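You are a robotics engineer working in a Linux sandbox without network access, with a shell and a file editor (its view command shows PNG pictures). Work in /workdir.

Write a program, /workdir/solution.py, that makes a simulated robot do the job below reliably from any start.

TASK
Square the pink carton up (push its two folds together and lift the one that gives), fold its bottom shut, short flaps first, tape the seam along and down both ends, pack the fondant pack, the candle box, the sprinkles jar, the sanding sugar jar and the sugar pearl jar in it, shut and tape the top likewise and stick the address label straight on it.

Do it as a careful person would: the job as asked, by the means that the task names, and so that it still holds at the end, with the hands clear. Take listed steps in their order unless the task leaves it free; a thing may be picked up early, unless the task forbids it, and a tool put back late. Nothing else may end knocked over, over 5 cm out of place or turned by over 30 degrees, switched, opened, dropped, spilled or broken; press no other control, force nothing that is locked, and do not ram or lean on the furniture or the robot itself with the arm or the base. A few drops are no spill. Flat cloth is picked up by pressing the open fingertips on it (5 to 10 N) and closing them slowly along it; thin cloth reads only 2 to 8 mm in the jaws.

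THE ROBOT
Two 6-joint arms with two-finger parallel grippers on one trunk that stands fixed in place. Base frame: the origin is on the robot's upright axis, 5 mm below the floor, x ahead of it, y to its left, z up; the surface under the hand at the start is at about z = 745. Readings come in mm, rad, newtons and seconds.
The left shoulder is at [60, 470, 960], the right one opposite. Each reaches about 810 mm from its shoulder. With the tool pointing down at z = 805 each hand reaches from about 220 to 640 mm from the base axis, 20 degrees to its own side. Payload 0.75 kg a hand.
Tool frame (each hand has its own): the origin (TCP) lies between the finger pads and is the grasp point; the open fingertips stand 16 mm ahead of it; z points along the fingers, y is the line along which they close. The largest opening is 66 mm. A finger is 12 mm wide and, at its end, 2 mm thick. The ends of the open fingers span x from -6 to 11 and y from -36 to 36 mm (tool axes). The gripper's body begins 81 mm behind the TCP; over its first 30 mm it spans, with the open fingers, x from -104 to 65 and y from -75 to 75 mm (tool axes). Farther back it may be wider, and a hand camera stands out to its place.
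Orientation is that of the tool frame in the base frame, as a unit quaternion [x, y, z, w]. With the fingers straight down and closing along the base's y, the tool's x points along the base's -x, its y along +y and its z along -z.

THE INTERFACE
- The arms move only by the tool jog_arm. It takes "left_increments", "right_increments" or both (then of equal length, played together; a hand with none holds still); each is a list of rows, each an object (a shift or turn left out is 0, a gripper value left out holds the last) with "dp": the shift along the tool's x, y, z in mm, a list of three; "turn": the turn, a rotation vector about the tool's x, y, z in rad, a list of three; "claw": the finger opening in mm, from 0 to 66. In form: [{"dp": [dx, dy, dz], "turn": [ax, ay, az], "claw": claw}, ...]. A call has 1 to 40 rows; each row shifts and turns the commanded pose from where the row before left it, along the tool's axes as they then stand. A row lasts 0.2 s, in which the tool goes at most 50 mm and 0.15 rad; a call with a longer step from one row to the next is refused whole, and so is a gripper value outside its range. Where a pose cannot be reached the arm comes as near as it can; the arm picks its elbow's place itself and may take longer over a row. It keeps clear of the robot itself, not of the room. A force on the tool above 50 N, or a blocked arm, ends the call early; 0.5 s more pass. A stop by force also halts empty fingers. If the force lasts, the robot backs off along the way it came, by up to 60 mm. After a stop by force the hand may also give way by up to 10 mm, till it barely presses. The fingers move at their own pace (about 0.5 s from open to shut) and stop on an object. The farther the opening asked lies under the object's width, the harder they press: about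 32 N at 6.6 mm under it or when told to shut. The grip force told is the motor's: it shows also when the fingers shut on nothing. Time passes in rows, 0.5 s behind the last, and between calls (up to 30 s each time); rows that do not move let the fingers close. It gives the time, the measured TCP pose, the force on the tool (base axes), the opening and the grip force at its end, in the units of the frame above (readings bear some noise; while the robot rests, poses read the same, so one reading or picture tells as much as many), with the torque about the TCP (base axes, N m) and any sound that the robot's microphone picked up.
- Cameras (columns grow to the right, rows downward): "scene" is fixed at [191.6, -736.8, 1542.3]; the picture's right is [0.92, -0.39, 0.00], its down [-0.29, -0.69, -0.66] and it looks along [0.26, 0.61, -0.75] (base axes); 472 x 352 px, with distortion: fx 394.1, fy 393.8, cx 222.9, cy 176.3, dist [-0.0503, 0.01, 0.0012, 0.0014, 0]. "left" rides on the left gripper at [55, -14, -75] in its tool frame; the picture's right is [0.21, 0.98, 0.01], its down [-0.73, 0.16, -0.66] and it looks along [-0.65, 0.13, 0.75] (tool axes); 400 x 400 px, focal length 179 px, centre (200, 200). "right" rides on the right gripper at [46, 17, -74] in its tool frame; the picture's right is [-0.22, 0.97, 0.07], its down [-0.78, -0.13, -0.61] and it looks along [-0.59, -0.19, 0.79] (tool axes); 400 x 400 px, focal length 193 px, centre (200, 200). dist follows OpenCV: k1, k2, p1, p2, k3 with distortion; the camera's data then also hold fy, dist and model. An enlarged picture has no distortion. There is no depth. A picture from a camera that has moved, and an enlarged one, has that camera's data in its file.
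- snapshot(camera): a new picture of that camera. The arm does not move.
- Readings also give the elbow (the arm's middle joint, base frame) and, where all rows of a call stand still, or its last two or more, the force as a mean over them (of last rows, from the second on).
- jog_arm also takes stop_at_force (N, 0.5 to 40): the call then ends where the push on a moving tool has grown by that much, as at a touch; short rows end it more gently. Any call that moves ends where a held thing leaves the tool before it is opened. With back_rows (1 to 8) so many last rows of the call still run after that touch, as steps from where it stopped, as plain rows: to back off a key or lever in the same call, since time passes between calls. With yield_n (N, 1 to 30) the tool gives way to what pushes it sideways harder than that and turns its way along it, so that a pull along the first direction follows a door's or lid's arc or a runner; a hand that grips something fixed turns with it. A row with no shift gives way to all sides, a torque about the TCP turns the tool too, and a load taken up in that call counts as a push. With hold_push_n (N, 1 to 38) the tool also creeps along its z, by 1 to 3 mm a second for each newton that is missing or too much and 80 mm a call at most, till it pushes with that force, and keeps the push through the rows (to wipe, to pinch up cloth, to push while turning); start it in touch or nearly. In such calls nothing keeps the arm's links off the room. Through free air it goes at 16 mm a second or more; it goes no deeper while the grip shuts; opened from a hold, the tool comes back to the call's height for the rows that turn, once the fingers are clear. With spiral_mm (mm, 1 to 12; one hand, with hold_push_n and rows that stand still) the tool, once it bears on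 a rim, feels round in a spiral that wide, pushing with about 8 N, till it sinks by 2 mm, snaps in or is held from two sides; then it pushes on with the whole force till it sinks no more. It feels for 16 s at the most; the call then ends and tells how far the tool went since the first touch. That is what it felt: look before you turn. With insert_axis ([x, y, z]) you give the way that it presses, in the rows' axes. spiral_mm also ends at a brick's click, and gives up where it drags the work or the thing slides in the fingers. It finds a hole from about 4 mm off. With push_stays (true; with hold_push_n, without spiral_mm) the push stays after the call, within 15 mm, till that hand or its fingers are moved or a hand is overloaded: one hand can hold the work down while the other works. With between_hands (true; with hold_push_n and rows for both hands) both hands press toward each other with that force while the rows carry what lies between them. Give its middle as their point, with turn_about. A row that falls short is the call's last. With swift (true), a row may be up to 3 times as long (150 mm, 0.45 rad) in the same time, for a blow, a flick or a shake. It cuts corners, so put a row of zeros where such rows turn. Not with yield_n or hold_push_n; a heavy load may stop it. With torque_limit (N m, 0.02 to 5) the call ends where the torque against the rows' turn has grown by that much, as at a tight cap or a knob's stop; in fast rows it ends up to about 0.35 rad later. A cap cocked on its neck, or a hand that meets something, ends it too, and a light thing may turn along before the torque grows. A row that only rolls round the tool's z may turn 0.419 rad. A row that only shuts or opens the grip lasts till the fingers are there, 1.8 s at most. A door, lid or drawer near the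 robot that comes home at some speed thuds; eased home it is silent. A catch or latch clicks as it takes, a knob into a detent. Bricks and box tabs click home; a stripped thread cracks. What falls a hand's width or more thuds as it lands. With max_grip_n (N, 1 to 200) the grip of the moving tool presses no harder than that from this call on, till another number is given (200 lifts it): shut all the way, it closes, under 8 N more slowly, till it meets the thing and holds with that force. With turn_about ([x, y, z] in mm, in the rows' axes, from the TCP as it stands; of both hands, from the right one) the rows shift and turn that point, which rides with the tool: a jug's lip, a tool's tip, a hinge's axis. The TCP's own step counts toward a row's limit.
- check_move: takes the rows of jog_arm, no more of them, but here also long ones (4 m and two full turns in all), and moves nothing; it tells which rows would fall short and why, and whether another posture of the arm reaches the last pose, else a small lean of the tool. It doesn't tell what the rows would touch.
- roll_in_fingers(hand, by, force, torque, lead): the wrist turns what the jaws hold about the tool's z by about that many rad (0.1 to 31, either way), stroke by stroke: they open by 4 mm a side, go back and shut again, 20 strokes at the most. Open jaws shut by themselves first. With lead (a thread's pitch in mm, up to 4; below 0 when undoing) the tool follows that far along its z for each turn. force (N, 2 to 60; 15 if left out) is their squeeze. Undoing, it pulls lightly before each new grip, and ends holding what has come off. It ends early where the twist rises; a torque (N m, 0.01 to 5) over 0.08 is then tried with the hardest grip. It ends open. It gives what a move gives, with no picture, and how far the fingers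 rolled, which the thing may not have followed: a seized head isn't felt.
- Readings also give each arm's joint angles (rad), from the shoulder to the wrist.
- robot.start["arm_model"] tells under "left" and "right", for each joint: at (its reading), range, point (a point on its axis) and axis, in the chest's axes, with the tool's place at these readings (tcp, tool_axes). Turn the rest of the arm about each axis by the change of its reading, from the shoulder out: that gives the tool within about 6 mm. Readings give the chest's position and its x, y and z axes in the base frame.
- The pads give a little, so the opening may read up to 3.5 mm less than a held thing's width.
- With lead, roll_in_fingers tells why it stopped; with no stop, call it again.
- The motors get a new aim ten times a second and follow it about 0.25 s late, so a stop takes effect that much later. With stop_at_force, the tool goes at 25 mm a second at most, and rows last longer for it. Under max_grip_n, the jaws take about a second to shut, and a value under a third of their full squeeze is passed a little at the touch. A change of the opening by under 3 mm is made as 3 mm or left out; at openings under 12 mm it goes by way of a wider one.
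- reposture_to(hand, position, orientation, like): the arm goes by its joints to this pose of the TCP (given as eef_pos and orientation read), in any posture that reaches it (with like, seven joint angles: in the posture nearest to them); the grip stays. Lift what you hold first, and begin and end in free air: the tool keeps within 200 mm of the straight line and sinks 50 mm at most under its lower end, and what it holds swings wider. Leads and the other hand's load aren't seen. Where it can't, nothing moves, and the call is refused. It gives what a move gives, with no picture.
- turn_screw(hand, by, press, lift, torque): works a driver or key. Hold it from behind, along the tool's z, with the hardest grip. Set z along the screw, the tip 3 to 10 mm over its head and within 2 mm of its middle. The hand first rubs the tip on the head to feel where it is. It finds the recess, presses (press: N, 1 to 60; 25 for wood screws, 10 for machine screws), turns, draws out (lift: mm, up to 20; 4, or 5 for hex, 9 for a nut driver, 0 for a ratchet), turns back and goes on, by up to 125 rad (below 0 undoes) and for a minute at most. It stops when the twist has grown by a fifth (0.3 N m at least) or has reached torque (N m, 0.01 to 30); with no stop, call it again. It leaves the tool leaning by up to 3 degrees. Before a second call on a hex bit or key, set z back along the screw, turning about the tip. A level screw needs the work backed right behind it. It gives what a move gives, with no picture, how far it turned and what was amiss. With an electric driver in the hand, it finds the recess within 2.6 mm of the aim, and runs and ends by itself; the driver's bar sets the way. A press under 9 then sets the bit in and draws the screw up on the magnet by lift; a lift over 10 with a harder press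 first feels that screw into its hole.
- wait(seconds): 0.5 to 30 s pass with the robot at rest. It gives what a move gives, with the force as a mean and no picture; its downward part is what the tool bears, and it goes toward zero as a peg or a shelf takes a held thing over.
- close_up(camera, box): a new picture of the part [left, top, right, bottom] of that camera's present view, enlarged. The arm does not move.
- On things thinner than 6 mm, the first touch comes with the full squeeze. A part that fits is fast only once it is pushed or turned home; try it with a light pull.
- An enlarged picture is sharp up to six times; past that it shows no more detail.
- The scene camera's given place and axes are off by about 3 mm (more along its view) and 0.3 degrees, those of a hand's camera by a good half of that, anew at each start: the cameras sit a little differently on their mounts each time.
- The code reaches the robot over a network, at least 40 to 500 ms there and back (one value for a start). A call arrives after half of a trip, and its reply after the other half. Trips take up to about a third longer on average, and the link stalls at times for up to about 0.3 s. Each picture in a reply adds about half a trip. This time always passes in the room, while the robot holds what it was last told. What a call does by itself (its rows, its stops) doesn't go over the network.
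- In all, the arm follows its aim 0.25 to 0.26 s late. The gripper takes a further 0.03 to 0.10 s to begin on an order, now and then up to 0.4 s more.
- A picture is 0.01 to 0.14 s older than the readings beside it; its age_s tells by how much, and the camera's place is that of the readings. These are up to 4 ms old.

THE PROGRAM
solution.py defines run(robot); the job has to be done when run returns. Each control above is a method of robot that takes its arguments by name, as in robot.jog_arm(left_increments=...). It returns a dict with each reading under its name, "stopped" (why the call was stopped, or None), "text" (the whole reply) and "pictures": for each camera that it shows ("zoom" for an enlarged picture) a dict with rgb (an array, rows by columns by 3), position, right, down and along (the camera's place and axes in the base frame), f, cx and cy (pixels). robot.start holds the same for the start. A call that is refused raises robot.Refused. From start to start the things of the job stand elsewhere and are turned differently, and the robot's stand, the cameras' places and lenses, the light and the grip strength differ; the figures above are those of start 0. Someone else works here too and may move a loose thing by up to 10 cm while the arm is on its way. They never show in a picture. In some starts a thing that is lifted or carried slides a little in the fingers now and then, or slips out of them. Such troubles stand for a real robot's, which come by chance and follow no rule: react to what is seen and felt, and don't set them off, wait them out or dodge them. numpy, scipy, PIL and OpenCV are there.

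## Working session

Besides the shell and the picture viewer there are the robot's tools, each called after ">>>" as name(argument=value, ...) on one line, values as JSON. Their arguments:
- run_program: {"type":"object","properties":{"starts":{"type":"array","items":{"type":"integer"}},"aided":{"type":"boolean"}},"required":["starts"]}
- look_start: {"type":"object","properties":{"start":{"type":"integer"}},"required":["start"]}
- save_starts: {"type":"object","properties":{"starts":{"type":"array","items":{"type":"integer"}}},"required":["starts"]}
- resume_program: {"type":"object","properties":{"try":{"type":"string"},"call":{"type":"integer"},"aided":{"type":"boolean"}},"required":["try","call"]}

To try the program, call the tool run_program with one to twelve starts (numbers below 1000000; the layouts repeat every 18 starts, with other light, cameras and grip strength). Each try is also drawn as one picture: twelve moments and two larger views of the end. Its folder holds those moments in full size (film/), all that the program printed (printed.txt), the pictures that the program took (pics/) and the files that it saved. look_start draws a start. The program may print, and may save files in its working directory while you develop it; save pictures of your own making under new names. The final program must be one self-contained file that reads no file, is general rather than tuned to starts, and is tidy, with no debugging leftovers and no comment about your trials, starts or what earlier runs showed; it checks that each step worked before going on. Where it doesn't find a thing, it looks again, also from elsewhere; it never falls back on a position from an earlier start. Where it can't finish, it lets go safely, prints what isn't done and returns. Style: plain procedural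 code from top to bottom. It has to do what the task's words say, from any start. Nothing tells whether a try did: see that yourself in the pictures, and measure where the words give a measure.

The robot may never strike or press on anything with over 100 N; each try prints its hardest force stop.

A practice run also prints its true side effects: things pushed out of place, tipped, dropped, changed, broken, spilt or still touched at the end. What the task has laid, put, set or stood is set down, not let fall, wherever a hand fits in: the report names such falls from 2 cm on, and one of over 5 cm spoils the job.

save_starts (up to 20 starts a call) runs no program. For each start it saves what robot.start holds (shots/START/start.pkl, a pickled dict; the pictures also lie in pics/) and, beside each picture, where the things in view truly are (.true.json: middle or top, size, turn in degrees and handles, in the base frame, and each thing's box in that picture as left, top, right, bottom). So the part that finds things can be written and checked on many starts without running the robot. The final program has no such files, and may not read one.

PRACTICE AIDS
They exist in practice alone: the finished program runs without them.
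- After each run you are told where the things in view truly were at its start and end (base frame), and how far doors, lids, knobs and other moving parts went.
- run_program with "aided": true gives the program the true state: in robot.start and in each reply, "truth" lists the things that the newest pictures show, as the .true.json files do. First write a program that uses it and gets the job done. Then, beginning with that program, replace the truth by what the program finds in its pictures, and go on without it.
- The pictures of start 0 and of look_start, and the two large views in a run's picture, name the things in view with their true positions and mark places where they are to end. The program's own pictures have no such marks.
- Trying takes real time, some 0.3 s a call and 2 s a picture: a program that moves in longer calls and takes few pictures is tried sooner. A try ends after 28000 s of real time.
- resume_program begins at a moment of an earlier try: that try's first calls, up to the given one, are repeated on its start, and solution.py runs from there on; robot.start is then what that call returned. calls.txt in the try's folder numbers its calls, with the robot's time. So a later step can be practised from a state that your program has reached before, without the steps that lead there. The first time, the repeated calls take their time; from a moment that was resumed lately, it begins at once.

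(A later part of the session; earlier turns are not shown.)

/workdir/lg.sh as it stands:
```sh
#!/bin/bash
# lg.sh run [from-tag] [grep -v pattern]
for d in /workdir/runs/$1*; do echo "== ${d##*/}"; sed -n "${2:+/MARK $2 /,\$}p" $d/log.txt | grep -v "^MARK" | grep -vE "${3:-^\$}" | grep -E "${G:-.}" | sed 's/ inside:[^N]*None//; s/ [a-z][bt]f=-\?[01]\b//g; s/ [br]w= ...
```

>>> run_program(starts=[0,1,2,3,4,5], aided=true)

```text
start 0: the program ran to its end; ended at 370 s after 204 calls; force stops 0; side effects: order carton is still touched; order carton front bottom is still touched; picture: runs/115_start0/film.png
truly, at the start (base frame, mm): fondant pack middle [335.0, 125.0, 762.0], turned 91.0 degrees; pink carton inside top [444.0, -167.0, 823.0], turned -100.0 degrees; candle box middle [331.0, 8.0, 757.0], turned -79.0 degrees; sprinkles jar middle [350.0, 213.0, 781.0], turned 161.0 degrees; sanding sugar jar middle [493.0, 210.0, 781.0], turned -149.0 degrees; sugar pearl jar middle [492.0, -29.0, 781.0], turned 38.0 degrees; address label middle [577.0, 89.0, 820.0], turned -91.0 degrees; pink carton front bottom flap middle [401.0, -159.0, 747.0], turned to 0.0 degrees (shut 90.0, open 0.0); pink carton left bottom flap middle [411.0, -125.0, 753.0], turned to 0.0 degrees (shut 90.0, open 0.0); pink carton back bottom flap middle [374.0, -307.0, 756.0], turned to 0.0 degrees (shut 90.0, open 0.0); pink carton right bottom flap middle [372.0, -342.0, 749.0], turned to -0.0 degrees (shut 90.0, open 0.0); pink carton left wall middle [494.0, -140.0, 753.0], turned to 2.0 degrees (shut 90.0, open 0.0); pink carton back wall middle [462.0, -322.0, 756.0], turned to 178.0 degrees (shut 90.0, open 0.0); label feeder middle [603.0, 88.0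, 782.0], turned -91.0 degrees; pink carton right wall middle [456.0, -357.0, 749.0], turned to 2.0 degrees (shut 90.0, open 0.0); pink carton left top flap middle [578.0, -155.0, 753.0], turned to 0.0 degrees (shut 90.0, open 0.0)
truly, at the end (base frame, mm): pink carton middle [416.0, -235.0, 871.0], turned -9.0 degrees; fondant pack middle [335.0, 125.0, 762.0], turned 91.0 degrees; pink carton inside top [429.0, -160.0, 916.0], turned -9.0 degrees; candle box middle [421.0, 272.0, 757.0], turned 1.0 degrees; sprinkles jar middle [350.0, 213.0, 781.0], turned 161.0 degrees; sanding sugar jar middle [493.0, 210.0, 781.0], turned -149.0 degrees; sugar pearl jar middle [324.0, 296.0, 781.0], turned -37.0 degrees; address label middle [577.0, 89.0, 820.0], turned -91.0 degrees; pink carton left bottom flap middle [359.0, -150.0, 918.0], turned to 90.0 degrees (shut 90.0, open 0.0); pink carton front bottom flap middle [422.0, -198.0, 922.0], turned to 90.3 degrees (shut 90.0, open 0.0); pink carton left wall middle [322.0, -142.0, 871.0], turned to 87.4 degrees (shut 90.0, open 0.0); pink carton left top flap middle [322.0, -142.0, 786.0], turned to 0.1 degrees (shut 90.0, open 0.0); pink carton front top flap middle [416.0, -238.0, 783.0], turned to -3.7 degrees (shut 90.0, open 0.0); pink carton back bottom flap middle [447.0, -85.0, 960.0], turned to 0.3 degrees (shut 90.0, open 0.0); pink carton right bottom flap middle [505.0, -170.0, 918.0], turned to 90.0 degrees (shut 90.0, open 0.0); pink carton back wall middle [447.0, -85.0, 871.0], turned to 92.6 degrees (shut 90.0, open 0.0)
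truly, parts that move: pink carton front bottom flap turns from 90 (shut) to 0 (open) degrees: 0 at the start, -1.4 to 90.3 on the way, 90.3 at the end; pink carton left bottom flap turns from 90 (shut) to 0 (open) degrees: 0 at the start, -0.2 to 104.6 on the way, 90 at the end; pink carton back bottom flap turns from 90 (shut) to 0 (open) degrees: 0 at the start, -3.5 to 0.4 on the way, 0.3 at the end; pink carton right bottom flap turns from 90 (shut) to 0 (open) degrees: -0 at the start, -0.1 to 154.6 on the way, 90 at the end; pink carton left wall turns from 90 (shut) to 0 (open) degrees: 2 at the start, 2 to 135 on the way, 87.4 at the end; pink carton back wall turns from 90 (shut) to 0 (open) degrees: 178 at the start, 45 to 178 on the way, 92.6 at the end; pink carton right wall turns from 90 (shut) to 0 (open) degrees: 2 at the start, 2 to 135 on the way, 87.3 at the end; pink carton left top flap turns from 90 (shut) to 0 (open) degrees: 0 at the start, 0 to 0.1 on the way, 0.1 at the end

start 1: the program ran to its end; ended at 314 s after 172 calls; force stops 0; side effects: order carton back bottom is still touched; order carton front bottom is still touched; picture: runs/115_start1/film.png
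truly, at the start (base frame, mm): pink carton middle [431.0, -185.0, 736.0], turned -88.0 degrees; fondant pack middle [353.0, 140.0, 750.0], turned -71.0 degrees; pink carton inside top [387.0, -186.0, 812.0], turned -88.0 degrees; candle box middle [511.0, 8.0, 747.0], turned 154.0 degrees; sprinkles jar middle [305.0, -38.0, 768.0], turned 50.0 degrees; sanding sugar jar middle [304.0, 281.0, 768.0], turned -28.0 degrees; sugar pearl jar middle [390.0, 57.0, 768.0], turned 79.0 degrees; address label middle [454.0, 171.0, 809.0], turned -67.0 degrees; label feeder middle [478.0, 181.0, 771.0], turned -67.0 degrees; pink carton left bottom flap middle [345.0, -153.0, 742.0], turned to 0.0 degrees (shut 90.0, open 0.0); pink carton front bottom flap middle [343.0, -188.0, 736.0], turned to 0.0 degrees (shut 90.0, open 0.0); pink carton left wall middle [430.0, -150.0, 742.0], turned to 2.0 degrees (shut 90.0, open 0.0); pink carton back bottom flap middle [348.0, -338.0, 745.0], turned to 0.0 degrees (shut 90.0, open 0.0); pink carton left top flap middle [515.0, -146.0, 742.0], turned to 0.0 degrees (shut 90.0, open 0.0); pink carton back wall middle [437.0, -335.0, 745.0], turned to 178.0 degrees (shut 90.0, open 0.0); pink carton front top flap middle [520.0, -181.0, 736.0], turned to 0.0 degrees (shut 90.0, open 0.0)
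truly, at the end (base frame, mm): pink carton middle [417.0, -229.0, 860.0], turned -5.0 degrees; fondant pack middle [353.0, 140.0, 750.0], turned -71.0 degrees; pink carton inside top [424.0, -152.0, 905.0], turned -5.0 degrees; candle box middle [511.0, 8.0, 747.0], turned 154.0 degrees; sprinkles jar middle [278.0, 193.0, 768.0], turned 81.0 degrees; sanding sugar jar middle [304.0, 281.0, 768.0], turned -28.0 degrees; sugar pearl jar middle [315.0, 67.0, 768.0], turned 79.0 degrees; address label middle [454.0, 171.0, 809.0], turned -67.0 degrees; pink carton back bottom flap middle [432.0, -114.0, 911.0], turned to 90.3 degrees (shut 90.0, open 0.0); pink carton front bottom flap middle [420.0, -191.0, 911.0], turned to 89.5 degrees (shut 90.0, open 0.0); pink carton left bottom flap middle [353.0, -147.0, 907.0], turned to 90.0 degrees (shut 90.0, open 0.0); pink carton left wall middle [315.0, -142.0, 860.0], turned to 88.2 degrees (shut 90.0, open 0.0); pink carton right bottom flap middle [500.0, -158.0, 907.0], turned to 90.0 degrees (shut 90.0, open 0.0); pink carton back wall middle [435.0, -76.0, 860.0], turned to 91.8 degrees (shut 90.0, open 0.0); pink carton right wall middle [537.0, -162.0, 860.0], turned to 88.2 degrees (shut 90.0, open 0.0); pink carton left top flap middle [315.0, -143.0, 775.0], turned to -0.0 degrees (shut 90.0, open 0.0)
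truly, parts that move: pink carton left bottom flap turns from 90 (shut) to 0 (open) degrees: 0 at the start, -1.1 to 104.2 on the way, 90 at the end; pink carton front bottom flap turns from 90 (shut) to 0 (open) degrees: 0 at the start, -1.4 to 90.3 on the way, 89.5 at the end; pink carton left wall turns from 90 (shut) to 0 (open) degrees: 2 at the start, 2 to 135 on the way, 88.2 at the end; pink carton back bottom flap turns from 90 (shut) to 0 (open) degrees: 0 at the start, -0.9 to 90.3 on the way, 90.3 at the end; pink carton left top flap turns from 90 (shut) to 0 (open) degrees: 0 at the start, 0 to 0 on the way, -0 at the end; pink carton back wall turns from 90 (shut) to 0 (open) degrees: 178 at the start, 45 to 178 on the way, 91.8 at the end; pink carton front top flap turns from 90 (shut) to 0 (open) degrees: 0 at the start, -0.1 to 1.4 on the way, 1 at the end; pink carton right bottom flap turns from 90 (shut) to 0 (open) degrees: -0 at the start, -0 to 155.9 on the way, 90 at the end

start 2: the program ran to its end; ended at 234 s after 150 calls; force stops 7, the hardest at 58 N; side effects: none; picture: runs/115_start2/film.png
truly, at the start (base frame, mm): pink carton middle [354.0, -135.0, 741.0], turned -96.0 degrees; fondant pack middle [385.0, 251.0, 756.0], turned -107.0 degrees; pink carton inside top [309.0, -130.0, 818.0], turned -96.0 degrees; candle box middle [335.0, 92.0, 752.0], turned -175.0 degrees; sprinkles jar middle [454.0, 344.0, 773.0], turned 17.0 degrees; sanding sugar jar middle [473.0, 228.0, 773.0], turned 97.0 degrees; sugar pearl jar middle [448.0, 120.0, 773.0], turned -7.0 degrees; address label middle [573.0, 160.0, 815.0], turned -107.0 degrees; pink carton left wall middle [357.0, -100.0, 748.0], turned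 to 2.0 degrees (shut 90.0, open 0.0); pink carton left bottom flap middle [272.0, -91.0, 748.0], turned to 0.0 degrees (shut 90.0, open 0.0); label feeder middle [598.0, 152.0, 777.0], turned -107.0 degrees; pink carton left top flap middle [442.0, -108.0, 748.0], turned to 0.0 degrees (shut 90.0, open 0.0); pink carton front bottom flap middle [265.0, -126.0, 741.0], turned to 0.0 degrees (shut 90.0, open 0.0); pink carton front top flap middle [442.0, -143.0, 741.0], turned to 0.0 degrees (shut 90.0, open 0.0); pink carton back wall middle [339.0, -284.0, 751.0], turned to 178.0 degrees (shut 90.0, open 0.0); pink carton back bottom flap middle [250.0, -275.0, 751.0], turned to 0.0 degrees (shut 90.0, open 0.0)
truly, at the end (base frame, mm): pink carton middle [365.0, -126.0, 741.0], turned -93.0 degrees; fondant pack middle [385.0, 251.0, 756.0], turned -107.0 degrees; pink carton inside top [320.0, -123.0, 818.0], turned -93.0 degrees; candle box middle [324.0, 345.0, 752.0], turned -179.0 degrees; sprinkles jar middle [454.0, 344.0, 773.0], turned 17.0 degrees; sanding sugar jar middle [473.0, 228.0, 773.0], turned 97.0 degrees; sugar pearl jar middle [298.0, 243.0, 773.0], turned -8.0 degrees; address label middle [573.0, 160.0, 815.0], turned -107.0 degrees; pink carton back bottom flap middle [267.0, -270.0, 751.0], turned to 0.0 degrees (shut 90.0, open 0.0); pink carton back wall middle [356.0, -276.0, 751.0], turned to 178.0 degrees (shut 90.0, open 0.0); pink carton back top flap middle [445.0, -281.0, 750.0], turned to 0.5 degrees (shut 90.0, open 0.0); blue tape gun middle [477.0, -517.0, 769.0], turned -41.0 degrees; label feeder middle [598.0, 152.0, 777.0], turned -107.0 degrees; pink carton front bottom flap middle [276.0, -121.0, 741.0], turned to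 0.0 degrees (shut 90.0, open 0.0); pink carton left bottom flap middle [282.0, -86.0, 748.0], turned to 0.0 degrees (shut 90.0, open 0.0); pink carton left wall middle [367.0, -91.0, 748.0], turned to 2.0 degrees (shut 90.0, open 0.0)
truly, parts that move: pink carton left wall turns from 90 (shut) to 0 (open) degrees: 2 at the start, 2 to 2 on the way, 2 at the end; pink carton left bottom flap turns from 90 (shut) to 0 (open) degrees: 0 at the start, 0 to 0 on the way, 0 at the end; pink carton left top flap turns from 90 (shut) to 0 (open) degrees: 0 at the start, 0 to 0 on the way, 0 at the end; pink carton front bottom flap turns from 90 (shut) to 0 (open) degrees: 0 at the start, 0 to 0 on the way, 0 at the end; pink carton front top flap turns from 90 (shut) to 0 (open) degrees: 0 at the start, 0 to 0.1 on the way, 0.1 at the end; pink carton back wall turns from 90 (shut) to 0 (open) degrees: 178 at the start, 178 to 178 on the way, 178 at the end; pink carton back bottom flap turns from 90 (shut) to 0 (open) degrees: 0 at the start, 0 to 0 on the way, 0 at the end; pink carton back top flap turns from 90 (shut) to 0 (open) degrees: 0 at the start, 0 to 0.5 on the way, 0.5 at the end

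start 3: the program ran to its end; ended at 365 s after 220 calls; force stops 1, the hardest at 50 N; side effects: order carton back is still touched; order carton front bottom is still touched; order carton back bottom is still touched; picture: runs/115_start3/film.png
truly, at the start (base frame, mm): pink carton middle [387.0, -174.0, 737.0], turned -60.0 degrees; fondant pack middle [299.0, 43.0, 752.0], turned 70.0 degrees; pink carton inside top [348.0, -196.0, 814.0], turned -60.0 degrees; candle box middle [336.0, 198.0, 748.0], turned -94.0 degrees; sprinkles jar middle [394.0, 181.0, 772.0], turned 176.0 degrees; sanding sugar jar middle [403.0, 18.0, 772.0], turned 20.0 degrees; sugar pearl jar middle [532.0, -29.0, 772.0], turned 3.0 degrees; address label middle [538.0, 110.0, 811.0], turned -71.0 degrees; pink carton left bottom flap middle [296.0, -186.0, 744.0], turned to 0.0 degrees (shut 90.0, open 0.0); pink carton left wall middle [369.0, -143.0, 744.0], turned to 2.0 degrees (shut 90.0, open 0.0); pink carton front bottom flap middle [310.0, -218.0, 737.0], turned to 0.0 degrees (shut 90.0, open 0.0); label feeder middle [562.0, 119.0, 773.0], turned -71.0 degrees; pink carton left top flap middle [443.0, -101.0, 744.0], turned to 0.0 degrees (shut 90.0, open 0.0); pink carton front top flap middle [464.0, -129.0, 737.0], turned to 0.0 degrees (shut 90.0, open 0.0); pink carton back bottom flap middle [385.0, -348.0, 747.0], turned to 0.0 degrees (shut 90.0, open 0.0); pink carton back wall middle [462.0, -304.0, 747.0], turned to 178.0 degrees (shut 90.0, open 0.0)
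truly, at the end (base frame, mm): pink carton middle [440.0, -230.0, 873.0], turned 2.0 degrees; fondant pack middle [422.0, 269.0, 752.0], turned 89.0 degrees; pink carton inside top [438.0, -149.0, 910.0], turned 2.0 degrees; candle box middle [336.0, 198.0, 748.0], turned -94.0 degrees; sprinkles jar middle [394.0, 181.0, 772.0], turned 176.0 degrees; sanding sugar jar middle [251.0, 195.0, 772.0], turned 49.0 degrees; address label middle [538.0, 110.0, 811.0], turned -71.0 degrees; pink carton front bottom flap middle [439.0, -187.0, 929.0], turned to 75.6 degrees (shut 90.0, open 0.0); pink carton left bottom flap middle [367.0, -151.0, 912.0], turned to 89.2 degrees (shut 90.0, open 0.0); pink carton back bottom flap middle [441.0, -104.0, 928.0], turned to 63.6 degrees (shut 90.0, open 0.0); pink carton right bottom flap middle [514.0, -145.0, 912.0], turned to 88.7 degrees (shut 90.0, open 0.0); pink carton left wall middle [329.0, -156.0, 865.0], turned to 88.4 degrees (shut 90.0, open 0.0); pink carton back wall middle [440.0, -77.0, 857.0], turned to 91.6 degrees (shut 90.0, open 0.0); pink carton right wall middle [552.0, -150.0, 865.0], turned to 88.4 degrees (shut 90.0, open 0.0); pink carton front top flap middle [441.0, -239.0, 785.0], turned to 0.9 degrees (shut 90.0, open 0.0); pink carton left top flap middle [328.0, -165.0, 781.0], turned to -0.7 degrees (shut 90.0, open 0.0)
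truly, parts that move: pink carton left bottom flap turns from 90 (shut) to 0 (open) degrees: 0 at the start, -0.5 to 104.1 on the way, 89.2 at the end; pink carton left wall turns from 90 (shut) to 0 (open) degrees: 2 at the start, 2 to 135 on the way, 88.4 at the end; pink carton front bottom flap turns from 90 (shut) to 0 (open) degrees: 0 at the start, -5.5 to 90.3 on the way, 75.6 at the end; pink carton left top flap turns from 90 (shut) to 0 (open) degrees: 0 at the start, -0.7 to 0 on the way, -0.7 at the end; pink carton front top flap turns from 90 (shut) to 0 (open) degrees: 0 at the start, -2 to 2.1 on the way, 0.9 at the end; pink carton back bottom flap turns from 90 (shut) to 0 (open) degrees: 0 at the start, -0.7 to 63.6 on the way, 63.6 at the end; pink carton back wall turns from 90 (shut) to 0 (open) degrees: 178 at the start, 45 to 178 on the way, 91.6 at the end; pink carton right bottom flap turns from 90 (shut) to 0 (open) degrees: -0 at the start, -0 to 154.8 on the way, 88.7 at the end

start 4: the program ran to its end; ended at 370 s after 181 calls; force stops 0; side effects: order carton back bottom is still touched; order carton front bottom is still touched; picture: runs/115_start4/film.png
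truly, at the start (base frame, mm): pink carton middle [414.0, -182.0, 746.0], turned -79.0 degrees; fondant pack middle [299.0, 8.0, 760.0], turned -133.0 degrees; pink carton inside top [370.0, -191.0, 822.0], turned -79.0 degrees; candle box middle [408.0, 293.0, 756.0], turned 60.0 degrees; sprinkles jar middle [382.0, 165.0, 778.0], turned 32.0 degrees; sanding sugar jar middle [376.0, 80.0, 778.0], turned 94.0 degrees; sugar pearl jar middle [280.0, 188.0, 778.0], turned -14.0 degrees; address label middle [525.0, 90.0, 819.0], turned -105.0 degrees; pink carton left wall middle [407.0, -148.0, 752.0], turned to 2.0 degrees (shut 90.0, open 0.0); label feeder middle [551.0, 83.0, 781.0], turned -105.0 degrees; pink carton front bottom flap middle [327.0, -199.0, 746.0], turned to 0.0 degrees (shut 90.0, open 0.0); pink carton left bottom flap middle [324.0, -164.0, 752.0], turned to 0.0 degrees (shut 90.0, open 0.0); pink carton back wall middle [443.0, -329.0, 755.0], turned to 178.0 degrees (shut 90.0, open 0.0); pink carton left top flap middle [490.0, -131.0, 752.0], turned to 0.0 degrees (shut 90.0, open 0.0); pink carton front top flap middle [501.0, -165.0, 746.0], turned to 0.0 degrees (shut 90.0, open 0.0); pink carton back bottom flap middle [356.0, -346.0, 755.0], turned to 0.0 degrees (shut 90.0, open 0.0)
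truly, at the end (base frame, mm): pink carton middle [413.0, -234.0, 870.0], turned -8.0 degrees; pink carton inside top [423.0, -158.0, 915.0], turned -8.0 degrees; candle box middle [408.0, 293.0, 756.0], turned 60.0 degrees; sprinkles jar middle [349.0, 343.0, 778.0], turned 34.0 degrees; sanding sugar jar middle [299.0, 267.0, 778.0], turned 80.0 degrees; address label middle [525.0, 90.0, 819.0], turned -105.0 degrees; pink carton back bottom flap middle [429.0, -120.0, 921.0], turned to 90.3 degrees (shut 90.0, open 0.0); pink carton front bottom flap middle [418.0, -197.0, 921.0], turned to 90.3 degrees (shut 90.0, open 0.0); pink carton left bottom flap middle [350.0, -148.0, 917.0], turned to 90.0 degrees (shut 90.0, open 0.0); pink carton left wall middle [313.0, -143.0, 870.0], turned to 89.9 degrees (shut 90.0, open 0.0); pink carton right bottom flap middle [496.0, -169.0, 916.0], turned to 91.5 degrees (shut 90.0, open 0.0); pink carton back wall middle [434.0, -82.0, 870.0], turned to 90.1 degrees (shut 90.0, open 0.0); pink carton right wall middle [534.0, -174.0, 870.0], turned to 89.9 degrees (shut 90.0, open 0.0); pink carton left top flap middle [313.0, -143.0, 786.0], turned to 1.0 degrees (shut 90.0, open 0.0); pink carton back top flap middle [434.0, -82.0, 782.0], turned to 0.2 degrees (shut 90.0, open 0.0); pink carton front top flap middle [413.0, -234.0, 782.0], turned to 1.3 degrees (shut 90.0, open 0.0)
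truly, parts that move: pink carton left wall turns from 90 (shut) to 0 (open) degrees: 2 at the start, 2 to 135 on the way, 89.9 at the end; pink carton front bottom flap turns from 90 (shut) to 0 (open) degrees: 0 at the start, -1.4 to 90.3 on the way, 90.3 at the end; pink carton left bottom flap turns from 90 (shut) to 0 (open) degrees: 0 at the start, -0.3 to 104.7 on the way, 90 at the end; pink carton back wall turns from 90 (shut) to 0 (open) degrees: 178 at the start, 45 to 178 on the way, 90.1 at the end; pink carton left top flap turns from 90 (shut) to 0 (open) degrees: 0 at the start, 0 to 1 on the way, 1 at the end; pink carton front top flap turns from 90 (shut) to 0 (open) degrees: 0 at the start, 0 to 1.7 on the way, 1.3 at the end; pink carton back bottom flap turns from 90 (shut) to 0 (open) degrees: 0 at the start, -5 to 90.3 on the way, 90.3 at the end; pink carton back top flap turns from 90 (shut) to 0 (open) degrees: 0 at the start, -0.4 to 3.9 on the way, 0.2 at the end

start 5: the program ran to its end; ended at 364 s after 183 calls; force stops 0; side effects: order carton back bottom is still touched; order carton front bottom is still touched; picture: runs/115_start5/film.png
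truly, at the start (base frame, mm): fondant pack middle [351.0, 80.0, 756.0], turned 67.0 degrees; pink carton inside top [488.0, -233.0, 820.0], turned -129.0 degrees; candle box middle [327.0, -70.0, 753.0], turned -95.0 degrees; sprinkles jar middle [473.0, -67.0, 778.0], turned -144.0 degrees; sanding sugar jar middle [361.0, 177.0, 778.0], turned -167.0 degrees; sugar pearl jar middle [435.0, 39.0, 778.0], turned 125.0 degrees; address label middle [580.0, -49.0, 817.0], turned -101.0 degrees; pink carton back wall middle [428.0, -378.0, 752.0], turned to 178.0 degrees (shut 90.0, open 0.0); pink carton right wall middle [406.0, -405.0, 746.0], turned to 2.0 degrees (shut 90.0, open 0.0); pink carton back bottom flap middle [359.0, -322.0, 752.0], turned to 0.0 degrees (shut 90.0, open 0.0); pink carton back top flap middle [498.0, -434.0, 752.0], turned to 0.0 degrees (shut 90.0, open 0.0); pink carton right bottom flap middle [340.0, -352.0, 746.0], turned to -0.0 degrees (shut 90.0, open 0.0); pink carton right top flap middle [472.0, -458.0, 746.0], turned to -0.0 degrees (shut 90.0, open 0.0); pink carton front bottom flap middle [454.0, -205.0, 743.0], turned to 0.0 degrees (shut 90.0, open 0.0); pink carton left wall middle [545.0, -234.0, 750.0], turned to 2.0 degrees (shut 90.0, open 0.0); pink carton front top flap middle [592.0, -317.0, 743.0], turned to 0.0 degrees (shut 90.0, open 0.0)
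truly, at the end (base frame, mm): pink carton middle [406.0, -241.0, 868.0], turned -14.0 degrees; fondant pack middle [351.0, 80.0, 756.0], turned 67.0 degrees; pink carton inside top [424.0, -167.0, 913.0], turned -14.0 degrees; candle box middle [473.0, 223.0, 753.0], turned -59.0 degrees; sprinkles jar middle [447.0, 144.0, 778.0], turned 110.0 degrees; sanding sugar jar middle [361.0, 177.0, 778.0], turned -167.0 degrees; sugar pearl jar middle [303.0, 220.0, 778.0], turned 142.0 degrees; address label middle [580.0, -49.0, 817.0], turned -101.0 degrees; pink carton back bottom flap middle [439.0, -131.0, 918.0], turned to 90.3 degrees (shut 90.0, open 0.0); pink carton front bottom flap middle [415.0, -204.0, 918.0], turned to 90.3 degrees (shut 90.0, open 0.0); pink carton left wall middle [319.0, -140.0, 868.0], turned to 87.6 degrees (shut 90.0, open 0.0); pink carton left bottom flap middle [355.0, -151.0, 915.0], turned to 90.0 degrees (shut 90.0, open 0.0); pink carton right bottom flap middle [499.0, -184.0, 915.0], turned to 90.0 degrees (shut 90.0, open 0.0); pink carton back wall middle [448.0, -94.0, 868.0], turned to 92.4 degrees (shut 90.0, open 0.0); pink carton right wall middle [536.0, -194.0, 868.0], turned to 87.6 degrees (shut 90.0, open 0.0); pink carton left top flap middle [319.0, -140.0, 783.0], turned to -0.0 degrees (shut 90.0, open 0.0)
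truly, parts that move: pink carton back wall turns from 90 (shut) to 0 (open) degrees: 178 at the start, 45 to 178 on the way, 92.4 at the end; pink carton right wall turns from 90 (shut) to 0 (open) degrees: 2 at the start, 2 to 135 on the way, 87.6 at the end; pink carton back bottom flap turns from 90 (shut) to 0 (open) degrees: 0 at the start, -3.7 to 90.3 on the way, 90.3 at the end; pink carton back top flap turns from 90 (shut) to 0 (open) degrees: 0 at the start, -1.1 to 0.7 on the way, -1.1 at the end; pink carton right bottom flap turns from 90 (shut) to 0 (open) degrees: -0 at the start, -0 to 155.1 on the way, 90 at the end; pink carton right top flap turns from 90 (shut) to 0 (open) degrees: -0 at the start, -0 to -0 on the way, 0 at the end; pink carton front bottom flap turns from 90 (shut) to 0 (open) degrees: 0 at the start, -1.4 to 90.3 on the way, 90.3 at the end; pink carton left wall turns from 90 (shut) to 0 (open) degrees: 2 at the start, 2 to 135 on the way, 87.6 at the end
```

```bash
cd /workdir; for r in 115; do G="END|EXC|stopped|thud" W=200 ./lg.sh $r; done
```

```text
== 115_start0
END bshut Failed('the carton does not stand as it should') [('<lambda>', 1856), ('shut_and_tape', 1850), ('shut_end', 1301), ('fold_left_flap', 1271), ('locate_carton', 893)]
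survey=37 square=152 stood=158 set=176 far=189 fork=193 right=197 out=199 
== 115_start1
END bshut Failed('the carton does not stand as it should') [('<lambda>', 1856), ('shut_and_tape', 1850), ('shut_end', 1305), ('hold_seam', 1288), ('locate_carton', 893)]
survey=38 square=106 stood=112 set=130 far=144 fork=148 right=152 out=154 
== 115_start2
 [71] stopped in row 5 (right hand): the force on the tool passed its limit at 58 N (the readings are from after the stop); the commanded pose is now the measured one
 [83] stopped in row 5 (right hand): the force on the tool passed its limit at 54 N (the readings are from after the stop); the commanded pose is now the measured one
 [94] stopped in row 5 (right hand): the force on the tool passed its limit at 56 N (the readings are from after the stop); the commanded pose is now the measured one
 [106] stopped in row 6 (right hand): the force on the tool passed its limit at 53 N (the readings are from after the stop); the commanded pose is now the measured one
 [117] stopped in row 6 (right hand): the force on the tool passed its limit at 55 N (the readings are from after the stop); the commanded pose is now the measured one
 [129] stopped in row 6 (right hand): the force on the tool passed its limit at 51 N (the readings are from after the stop); the commanded pose is now the measured one
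 [141] stopped in row 5 (right hand): the force on the tool passed its limit at 52 N (the readings are from after the stop); the commanded pose is now the measured one
END square Failed('the flat carton could not be slid into reach') [('open_carton', 1461), ('lay_out', 1404)]
survey=37 
== 115_start3
 [208] stopped in row 12 (left hand): the force on the tool passed its limit at 50 N (the readings are from after the stop); the commanded pose is now the measured one
END bshut Failed('the carton does not stand as it should') [('<lambda>', 1856), ('shut_and_tape', 1850), ('shut_end', 1305), ('hold_seam', 1288), ('locate_carton', 893)]
survey=38 square=149 stood=155 set=180 far=193 fork=197 right=201 out=203 
== 115_start4
END bshut Failed('the carton does not stand as it should') [('<lambda>', 1856), ('shut_and_tape', 1850), ('shut_end', 1305), ('hold_seam', 1288), ('locate_carton', 893)]
survey=37 square=123 stood=129 set=141 far=154 fork=158 right=162 out=164 
== 115_start5
END bshut Failed('the carton does not stand as it should') [('<lambda>', 1856), ('shut_and_tape', 1850), ('shut_end', 1305), ('hold_seam', 1288), ('locate_carton', 893)]
survey=37 square=119 stood=125 set=143 far=156 fork=160 right=164 out=166 
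```

```bash
cd /workdir && wc src/*.py tmp/whole.py && cat tmp/whole.py && cat src/carton.py
```

```text
   366   2160  15579 src/base.py
   198   1039   7256 src/base_old.py
    90    616   4324 src/carton.py
   150    708   9880 src/dev.py
    19     59    865 src/dev0.py
   230   1674  11415 src/flaps.py
    24    232   1461 src/flip.py
   190   1220   9140 src/goods.py
    58    385   2817 src/label.py
   174   1256   9380 src/open.py
    61    323   2389 src/room.py
   148    997   7442 src/see.py
    92    727   5291 src/survey.py
   123    924   6554 src/tape.py
   142   1048   8047 src/things.py
    17     68   1101 tmp/whole.py
  2082  13436 102941 total
def shut_and_tape(k):
    shut_end()
def taping(k):
    box=carton_box(); take_gun(); roll_tape(box); stand_back(['left']); return_gun(); stand_back(['right']); peek(S['work']+S['height']*UP,200); mark(k+'taped')
def s_survey(): survey(); gauge(); stand_back()
def s_open():
    if not square_up(): raise Failed('not square')
STEPS=[('survey',s_survey),('square',open_carton),('stood',stand_on_end),('set',set_carton),('bshut',lambda:shut_and_tape('b')),('btape',lambda:taping('b')),
 ('flip',turn_over),('set2',set_carton),('splay',open_top),('pack',pack),('erect',erect),('tshut',lambda:shut_and_tape('t')),('ttape',lambda:taping('t')),('label',stick_label)]
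def steps(first=None,last=None):
    N=[s[0] for s in STEPS]
    for k,f in STEPS[N.index(first) if first else 0:N.index(last)+1 if last else None]: S['step']=k; f(); mark(k)
def tried(first=None,last=None):
    import traceback
    try: steps(first,last); log('END ok')
    except Exception as e:
        log('END',S['step'],repr(e)[:200],[(f.name,f.lineno) for f in traceback.extract_tb(e.__traceback__)][2:7]); peek(S['work']+60*UP,330)


# ---------------------------------------------------------------- seeing the carton

FLAPS = ("near", "left", "far", "right")


def tube_faces(folds, corner=90, open_below=True):
    """The carton about its middle: x along the seam, z along the tube; the upper flaps are folded in as given."""
    side = 76.7 * heading(corner)
    corners = [vec(-111.7, 0, 0) - side, vec(-111.7, 0, 0) + side, vec(111.7, 0, 0) + side, vec(111.7, 0, 0) - side]
    faces = [] if open_below else [corners - 49 * UP]
    for i, fold in enumerate(folds):
        p, q, hinge = corners[i], corners[(i + 1) % 4], (48, 52)[i % 2] * UP
        along = unit(q - p)
        ray, low = 74 * spin(along, fold) @ UP, hinge + (73 if open_below else 1) * UP
        faces += [(p - low, q - low, q + hinge, p + hinge),
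                  hinge + np.array([p + 4 * along, q - 4 * along, q - 4 * along + ray, p + 4 * along + ray])]
    return np.array(faces)


def lying_faces(x, y, yaw, corner):
    """The carton lying on a long wall, whose middle is at x, y."""
    faces = tube_faces((0, 0, 0, 0), corner) + 78.2 * heading(corner)
    return faces @ np.array([heading(yaw), UP, heading(yaw + 90)]) + (x, y, S["table"])


def standing_faces(x, y, yaw, corner, *folds):
    return tube_faces(folds, corner, S["height"] > 150) @ spin(UP, yaw).T + (x, y, S["table"] + S["height"] - 50.5)


def match_carton(shape, first, spread):
    """Fit shape(numbers) to the pink in new pictures. Gives the numbers, and whether they fit well."""
    views, first, spread = [snap(camera) for camera in HANDS + ("scene",)], np.array(first, float), np.array(spread, float)
    maps = [pink(view, 0.05) for view in views]
    gains = [np.nan_to_num(shown - 0.4) / (covered(view, shape(*first)).sum() + 3000) for view, shown in zip(views, maps)]

    def overlap(numbers):
        faces = shape(*numbers)
        return sum(gain[covered(view, faces) > 0].sum() for view, gain in zip(views, gains))

    def scene(numbers):
        faces = shape(*numbers)
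        return [(view, faces) for view in views]

    nudges = np.pad(lattice((-1, 1, 3), (-1, 1, 3), (-0.6, 0.6, 3)), ((0, 0), (0, len(first) - 3)))
    for steps in ((20, 12, 8, 5), (80, 50, 35, 20, 20, 12, 12, 8, 5)):
        numbers = first
        for step in steps:
            numbers = max(numbers + step * nudges, key=overlap)
        for fold in np.eye(len(first))[4:]:
            numbers = numbers + fold * max(range(-130, 91, 10), key=lambda by: overlap(numbers + by * fold) - abs(by) / 8000 - (abs(numbers @ fold + by) > 95))
        numbers, doubt, agree = fit(scene, numbers, spread, maps, (8, 6, 4, 3, 2))
        masks = [covered(view, shape(*numbers)) > 0 for view in views]
        inside = np.nanmean(np.concatenate([shown[mask] for shown, mask in zip(maps, masks)]))
        around = np.nanmean(np.concatenate([shown[swollen(mask, 6) & ~swollen(mask, 2)] for shown, mask in zip(maps, masks)]).round())
        carton_log(shape, numbers, views, inside, around, agree)
        if inside > 0.45 and around < 0.06:
            return numbers, True
    return numbers, False


def stand_back(hands=HANDS):
    """Take the hands up and aside, to where their cameras see the work place."""
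    places = {"left": vec(330, 290 if S["carton blocks"] else 130, 290), "right": vec(260, -380, 300)}
    travel(**{hand: onto(hand, looking(places[hand] + S["table"] * UP, S["work"] + vec(0, -30, 60), 0)) for hand in hands})


def see_flat_carton():
    S["flat"], found = match_carton(lambda *numbers: flat_faces(*numbers, S["table"]), S["flat"], (12, 12, 5))
    if not found:
        raise Failed("the flat carton is not to be seen")


def carton_box():
    """The middle between the upper hinges of the standing carton, the way along its seam and the way to the left."""
    x, y, yaw = S["standing"][:3]
    return vec(x, y, S["table"] + S["height"]), heading(yaw), heading(yaw + 90)


def locate_carton():
    S["standing"], found = match_carton(standing_faces, np.r_[S["standing"][:3], 90, S["folds"]], (12, 12, 5, 3, 5, 5, 5, 5))
    if not found:
        raise Failed("the carton does not stand as it should")
    return carton_box()


def see_carton():
    travel(right=onto("right", looking(S["work"] + vec(-90, -60, S["height"] + 225), S["work"] + S["height"] * UP, 0)))
    return locate_carton()
```

```bash
cd /workdir && cat src/flaps.py
```

```text
# ---------------------------------------------------------------- the flaps

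def flap_hinge(box, flap):
    """The way out of the carton at an upper flap, the way along its hinge, the hinge's middle and its length."""
    C, a, m = box
    return {"near": (-a, m, C - 111.5 * a - 3.5 * UP, 146), "far": (a, m, C + 111.5 * a - 3.5 * UP, 146),
            "left": (m, a, C + 76.5 * m, 220), "right": (-m, a, C - 76.5 * m, 220)}[flap]


def on_flap(box, flap, angle, radius, R, along=0.0, face=1, press=0.0, claw=0, finger=0):
    """A way point with the fingertips on a flap that is folded in by `angle`, on its outer (1) or inner (-1) face.

    `along` is the place along the hinge, ahead or to the left; `finger` picks one fingertip of an open hand."""
    out, side, hinge, _ = flap_hinge(box, flap)
    s, c = np.sin(np.radians(angle)), np.cos(np.radians(angle))
    normal = face * (c * out + s * UP)
    tip = hinge + along * side + radius * (c * UP - s * out) + 3 * normal
    return way(tip - R @ vec(0, finger * (claw / 2 + 1), TIP), R, claw, -press * normal)


def raised(point, by):
    return dict(point, p=point["p"] + (by * UP if np.isscalar(by) else by), push=None)


def pushing(point, push):
    return dict(point, push=np.r_[push, 0, 0, 0])


def slant(direction, pitch):
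    return unit(direction) * np.cos(np.radians(pitch)) - UP * np.sin(np.radians(pitch))


def hooked(direction):
    """Tool axes that slant down in that direction with one finger above the other, so that its pad faces downward."""
    return aim(slant(direction, 48), x=np.cross(UP, direction))


def set_carton():
    """Draw the standing carton to the work place by its right flap."""
    for _ in range(5):
        box = C, a, m = see_carton()
        shift_by, turn_by = (S["work"] - C) * (1, 1, 0), wrap(S["yaw"] - bearing(a))
        if np.linalg.norm(shift_by) < 9 and abs(turn_by) < 3.5:
            return box
        fold, swing = min(S["standing"][7], 0), []
        p = C - 76.5 * m + 55 * spin(a, -fold) @ UP
        for t in np.linspace(0, 1, 6):
            Q = spin(UP, turn_by * t)
            swing.append(way(C + shift_by * t + Q @ (p - C), Q @ spin(a, -fold) @ aim((0.3 * (Q @ a)[0] + fold / 80) * a - UP, x=-a)))
        before, after = [raised(point, -65 * point["R"][:, 2]) for point in (swing[0], swing[-1])]
        travel(right=onto("right", dict(before, claw=60), *swing))
        move(right=[swing[0], way(claw=0), way()] + swing + [way(), way(claw=40), way(), after], speed=80, turn=0.08)
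        stand_back(["right"])
        S["standing"][:3] = *S["work"][:2], S["yaw"]
    raise Failed("the carton could not be set in its place")


def splay(flap):
    """Bend an upper flap outward with one hand, while the other one holds the carton by a short flap."""
    box = C, a, m = carton_box()
    hand, other = HANDS if flap in ("left", "near") else HANDS[::-1]
    held, most = "far" if flap == "near" else "near", 100 if flap in HANDS else 85
    out, _, _, length = flap_hinge(box, flap)
    R = {"left": aim(0.4 * a - m - UP, x=-UP), "right": aim(0.6 * m - UP, x=-UP)}
    arc = [on_flap(box, flap, angle, radius, R[hand], -50 * (flap in HANDS), -1, press) for angle, radius, press in
           ((25, 70, 0), (10, 55, 0), (-0.3 * most, 48, 2), (-0.6 * most, 48, 3), (-0.8 * most, 48, 4), (-most, 48, 5), (-0.5 * most, 52, 0))]
    angle = S["standing"][4 + FLAPS.index(held)]
    if angle > -15:
        grip = on_flap(box, held, angle, 48, aim(-0.8 * SIDE[other] * m - UP, x=-SIDE[other] * m), 15 * SIDE[other], 0, 0, 40)
        off = raised(grip, -70 * grip["R"][:, 2])
    else:
        grip, off = on_flap(box, held, angle, 14, R[other], face=-1), on_flap(box, held, 15, 70, R[other])
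    travel(**{hand: [onto(hand, raised(arc[0], 45), *arc), arc[0]], other: [onto(other, raised(off, 30), grip), off]})
    move(**{other: [grip, way(claw=0), way()]}, speed=80)
    move(**{hand: arc[1:-1], other: [pushing(way(), -press * out * length / 220) for press in (3.5, 3.5, 2.5, 1.5)]}, speed=70)
    rep(); peek(C, 240)
    move(**{hand: [arc[-1], raised(arc[-1], 70)], other: [way(), way(claw=off["claw"]), off, raised(off, 30)]}, speed=100)
    S["folds"][FLAPS.index(flap)] = -0.5 * most
    stand_back()


def open_top():
    """Bend all four upper flaps outward till they stay clear of the gripper."""
    for flap in ("left", "right", "near", "far"):
        for _ in range(3):
            splay(flap)
            set_carton()
            if S["standing"][4 + FLAPS.index(flap)] < -30:
                break
        else:
            raise Failed(f"the {flap} top flap does not stay open")


def erect():
    box = C, a, m = see_carton()
    arcs = {}
    for hand in HANDS:
        R = aim(-SIDE[hand] * m - 0.45 * UP, x=-UP)
        arcs[hand] = [on_flap(box, hand, angle, radius, R, press=press, claw=50) for angle, radius, press in
                      ((-75, 100, 0), (-55, 55, 1), (-25, 55, 3), (6, 55, 4), (-40, 60, 0))]
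    travel(**{hand: [onto(hand, raised(arc[0], 90), *arc), arc[0]] for hand, arc in arcs.items()})
    move(**{hand: arc[1:] + [raised(arc[-1], 130)] for hand, arc in arcs.items()}, speed=70)
    S["folds"][[1, 3]] = -20
    stand_back()


def fold_far_flap():
    """Hold the carton by its near flap, draw the far one in, and take that end's edge between the right fingers."""
    box = C, a, m = S["box"] = see_carton()
    start, R = min(S["standing"][4], S["standing"][6], 0) - 5, aim(-0.8 * m - UP, x=-m)
    gather = ((start - 20, 65 - start / 2, 0), (start, 58, 0.5), (0, 55, 1))
    hold = [on_flap(box, "near", angle, radius, R, 15, 1, press, 50, 1) for angle, radius, press in gather] + [on_flap(box, "near", 3, 55, R, 15)]
    pull = [on_flap(box, "far", angle, radius, aim(np.interp(angle, (-40, 75), (0.5, 0)) * m - UP, x=m), -8, 1, press, 50, 1)
            for angle, radius, press in gather + ((25, 58, 2), (50, 58, 3), (80, 54, 4), (110, 50, 4))]
    travel(left=[onto("left", raised(hold[0], 50), *hold), hold[0]], right=[onto("right", raised(pull[0], 50), *pull), pull[0]])
    move(left=hold[1:] + [way()] * 3, right=pull[1:3], speed=60)
    move(left=[pushing(hold[-1], press * a) for press in (2, 2.5, 1.5, 0)], right=pull[3:], speed=60)
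    tips(); peek(C, 240)
    move(right=[raised(pull[-1], 80), astride(12, 66, 56), astride(14, 0, 56)], speed=80)
    if S["height"] > 150:
        move(right=[astride(16, -30, 60, 4), astride(8, -30, 19, 4)] + [astride(8, -30, 19, 4)] * 10, speed=60)
        tips(); peek(C, 240)
        move(right=astride(13, -30, 30, 4))
    else:
        move(right=[astride(16, -20, 60, 12), astride(20, -20, 48, 12)], speed=60)
    tips(); peek(C, 240); mark('far')
    travel(left=[way(claw=40), way(), way(hold[-1]["p"] - 60 * R[:, 2])])


def astride(inside, height, claw, press=0):
    """A way point with one of the right fingers outside the far wall and the other over the far flap."""
    C, a, m = S["box"]
    return way(C + (111.5 - inside) * a + (height + TIP - 3.5) * UP, aim(-UP, x=m), claw, -press * UP)


def fork(angle, radius, along, ahead, down, roll=0, claw=66):
    """A way point with one of the left fingers on the near flap and the other one outside the left flap."""
    a = S["box"][1]
    R = spin(slant(a, 24), roll) @ aim(slant(a, 24), x=-UP)
    return pushing(on_flap(S["box"], "near", angle, radius, R, along, claw=claw, finger=-1), ahead * a - down * UP)


def rolled_fork():
    """Way points that fold the left flap halfway with the outer finger, so that it keeps the far flap down."""
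    return [fork(95, 47, along, 0, 10, roll, claw) for along, roll, claw in ((14, 0, 66), (30, 15, 66), (30, 50, 66), (30, 80, 54), (30, 90, 42))]


def fold_near_flap():
    """Push the near flap in. The far one cannot be creased far in over the goods, so there it is held down."""
    push = [fork(*step) for step in ((-25, 65, 36, 0, 0), (0, 62, 36, 1, 0), (25, 62, 30, 3, 1), (50, 62, 20, 3, 2), (75, 56, 14, 1.5, 4), (94, 48, 12, 1, 14))]
    travel(left=[onto("left", raised(push[0], 60), *push), push[0]])
    move(left=push[1:], speed=60)
    if S["height"] < 150:
        move(left=rolled_fork(), speed=40)
    tips(); peek(S["box"][0], 240); mark('fork')
    move(right=[astride(16, -20, 60), astride(16, 10, 60), astride(16, 90, 60)], speed=80)


def fold_right_flap():
    """Fold the right flap over the short ones, and draw the left hand out as it comes down.

    The upper finger ends on the flap and the lower one at the wall, where it keeps the carton from sliding."""
    box = C, a, m = S["box"]
    arc = [on_flap(box, "right", angle, radius, hooked(m), -62, 1, press, 66, 1) for angle, radius, press in
           ((-35, 65, 0), (0, 58, 2), (25, 58, 4), (50, 56, 5), (65, 50, 6), (75, 47, 8), (90, 45, 11))]
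    travel(right=[onto("right", raised(arc[0], 70), *arc), arc[0]])
    move(right=arc[1:-2], speed=60)
    rep(); peek(C, 240); mark('right')
    if S["height"] < 150:
        move(left=rolled_fork()[::-1], speed=40)
        rep(); peek(C, 240)
    p = aimed("left")[0]
    move(left=[way(p + 3 * UP - 15 * a, claw=66), way(p - 50 * a + 10 * UP), way(p - 75 * a + 28 * UP)], right=arc[-2:], speed=60)
    travel(left=way(aimed("left")[0] + 60 * UP + 40 * m))
    S["folds"] = vec(90, 0, 90, 90)
    mark('out')


def fold_left_flap():
    box = C, a, m = locate_carton()
    start = S["standing"][5]
    fold = [on_flap(box, "left", angle, 58, hooked(spin(UP, -40) @ a), -88, 1, press, 66, 1) for angle, press in
            zip(np.r_[start - 35, np.linspace(start, 90, 5)], (0, 1, 3, 4, 5, 8))]
    travel(left=[onto("left", raised(fold[0], 70), *fold), fold[0]])
    move(left=fold[1:], speed=60)
    rep('crease')


def hold_seam(beyond):
    """Set the left finger so far beyond the seam that its pad holds both long flaps; the right hand holds them meanwhile."""
    S["folds"] = vec(90, 90, 90, 50)
    box = C, a, m = see_carton()
    both = [on_flap(box, "right", angle, 46, aim(-UP, x=-a), 10, 1, press, 66, -1) for angle, press in ((15, 0), (45, 2), (70, 5), (90, 14))]
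    travel(right=[onto("right", raised(both[0], 70), *both), both[0]])
    move(right=both[1:], speed=60)
    S["folds"][:] = 90
    hold = on_flap(locate_carton(), "left", 90, 76.5 + beyond, aimed("left")[1], -88, 1, 12, 66, 1)
    travel(left=[way(), way(aimed("left")[0] + 20 * UP), raised(hold, 20)], speed=60)
    travel(left=raised(hold, 10), speed=40)
    move(left=[raised(hold, 0), hold, hold], speed=40)
    rep('hold'); peek(C, 240)
    travel(right=[way(), raised(both[-1], 100)])


def shut_end():
    """Fold the upper flaps, the short ones first, and leave the left hand holding them down."""
    fold_far_flap()
    fold_near_flap()
    fold_right_flap()
    fold_left_flap()
    travel(right=[way()] + [way(aimed("right")[0] + up * UP - back * S["box"][2]) for up, back in ((30, 30), (90, 120))])
    beyond = 7
    for _ in range(4):
        hold_seam(beyond)
        see_carton()
        left, right = S["standing"][[5, 7]]
        if min(left, right) > 70:
            return stand_back(["right"])
        beyond += 4 * np.sign(left - right)
        lift_left_hand()
        S["folds"] = vec(90, 50, 90, 50)
        fold_left_flap()
    raise Failed("the long flaps could not be held shut")


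def lift_left_hand():
    p, (_, a, m) = aimed("left")[0], carton_box()
    travel(left=[way(), way(p + 25 * UP - 25 * a), way(p + 110 * UP - 40 * a + 60 * m)])
```

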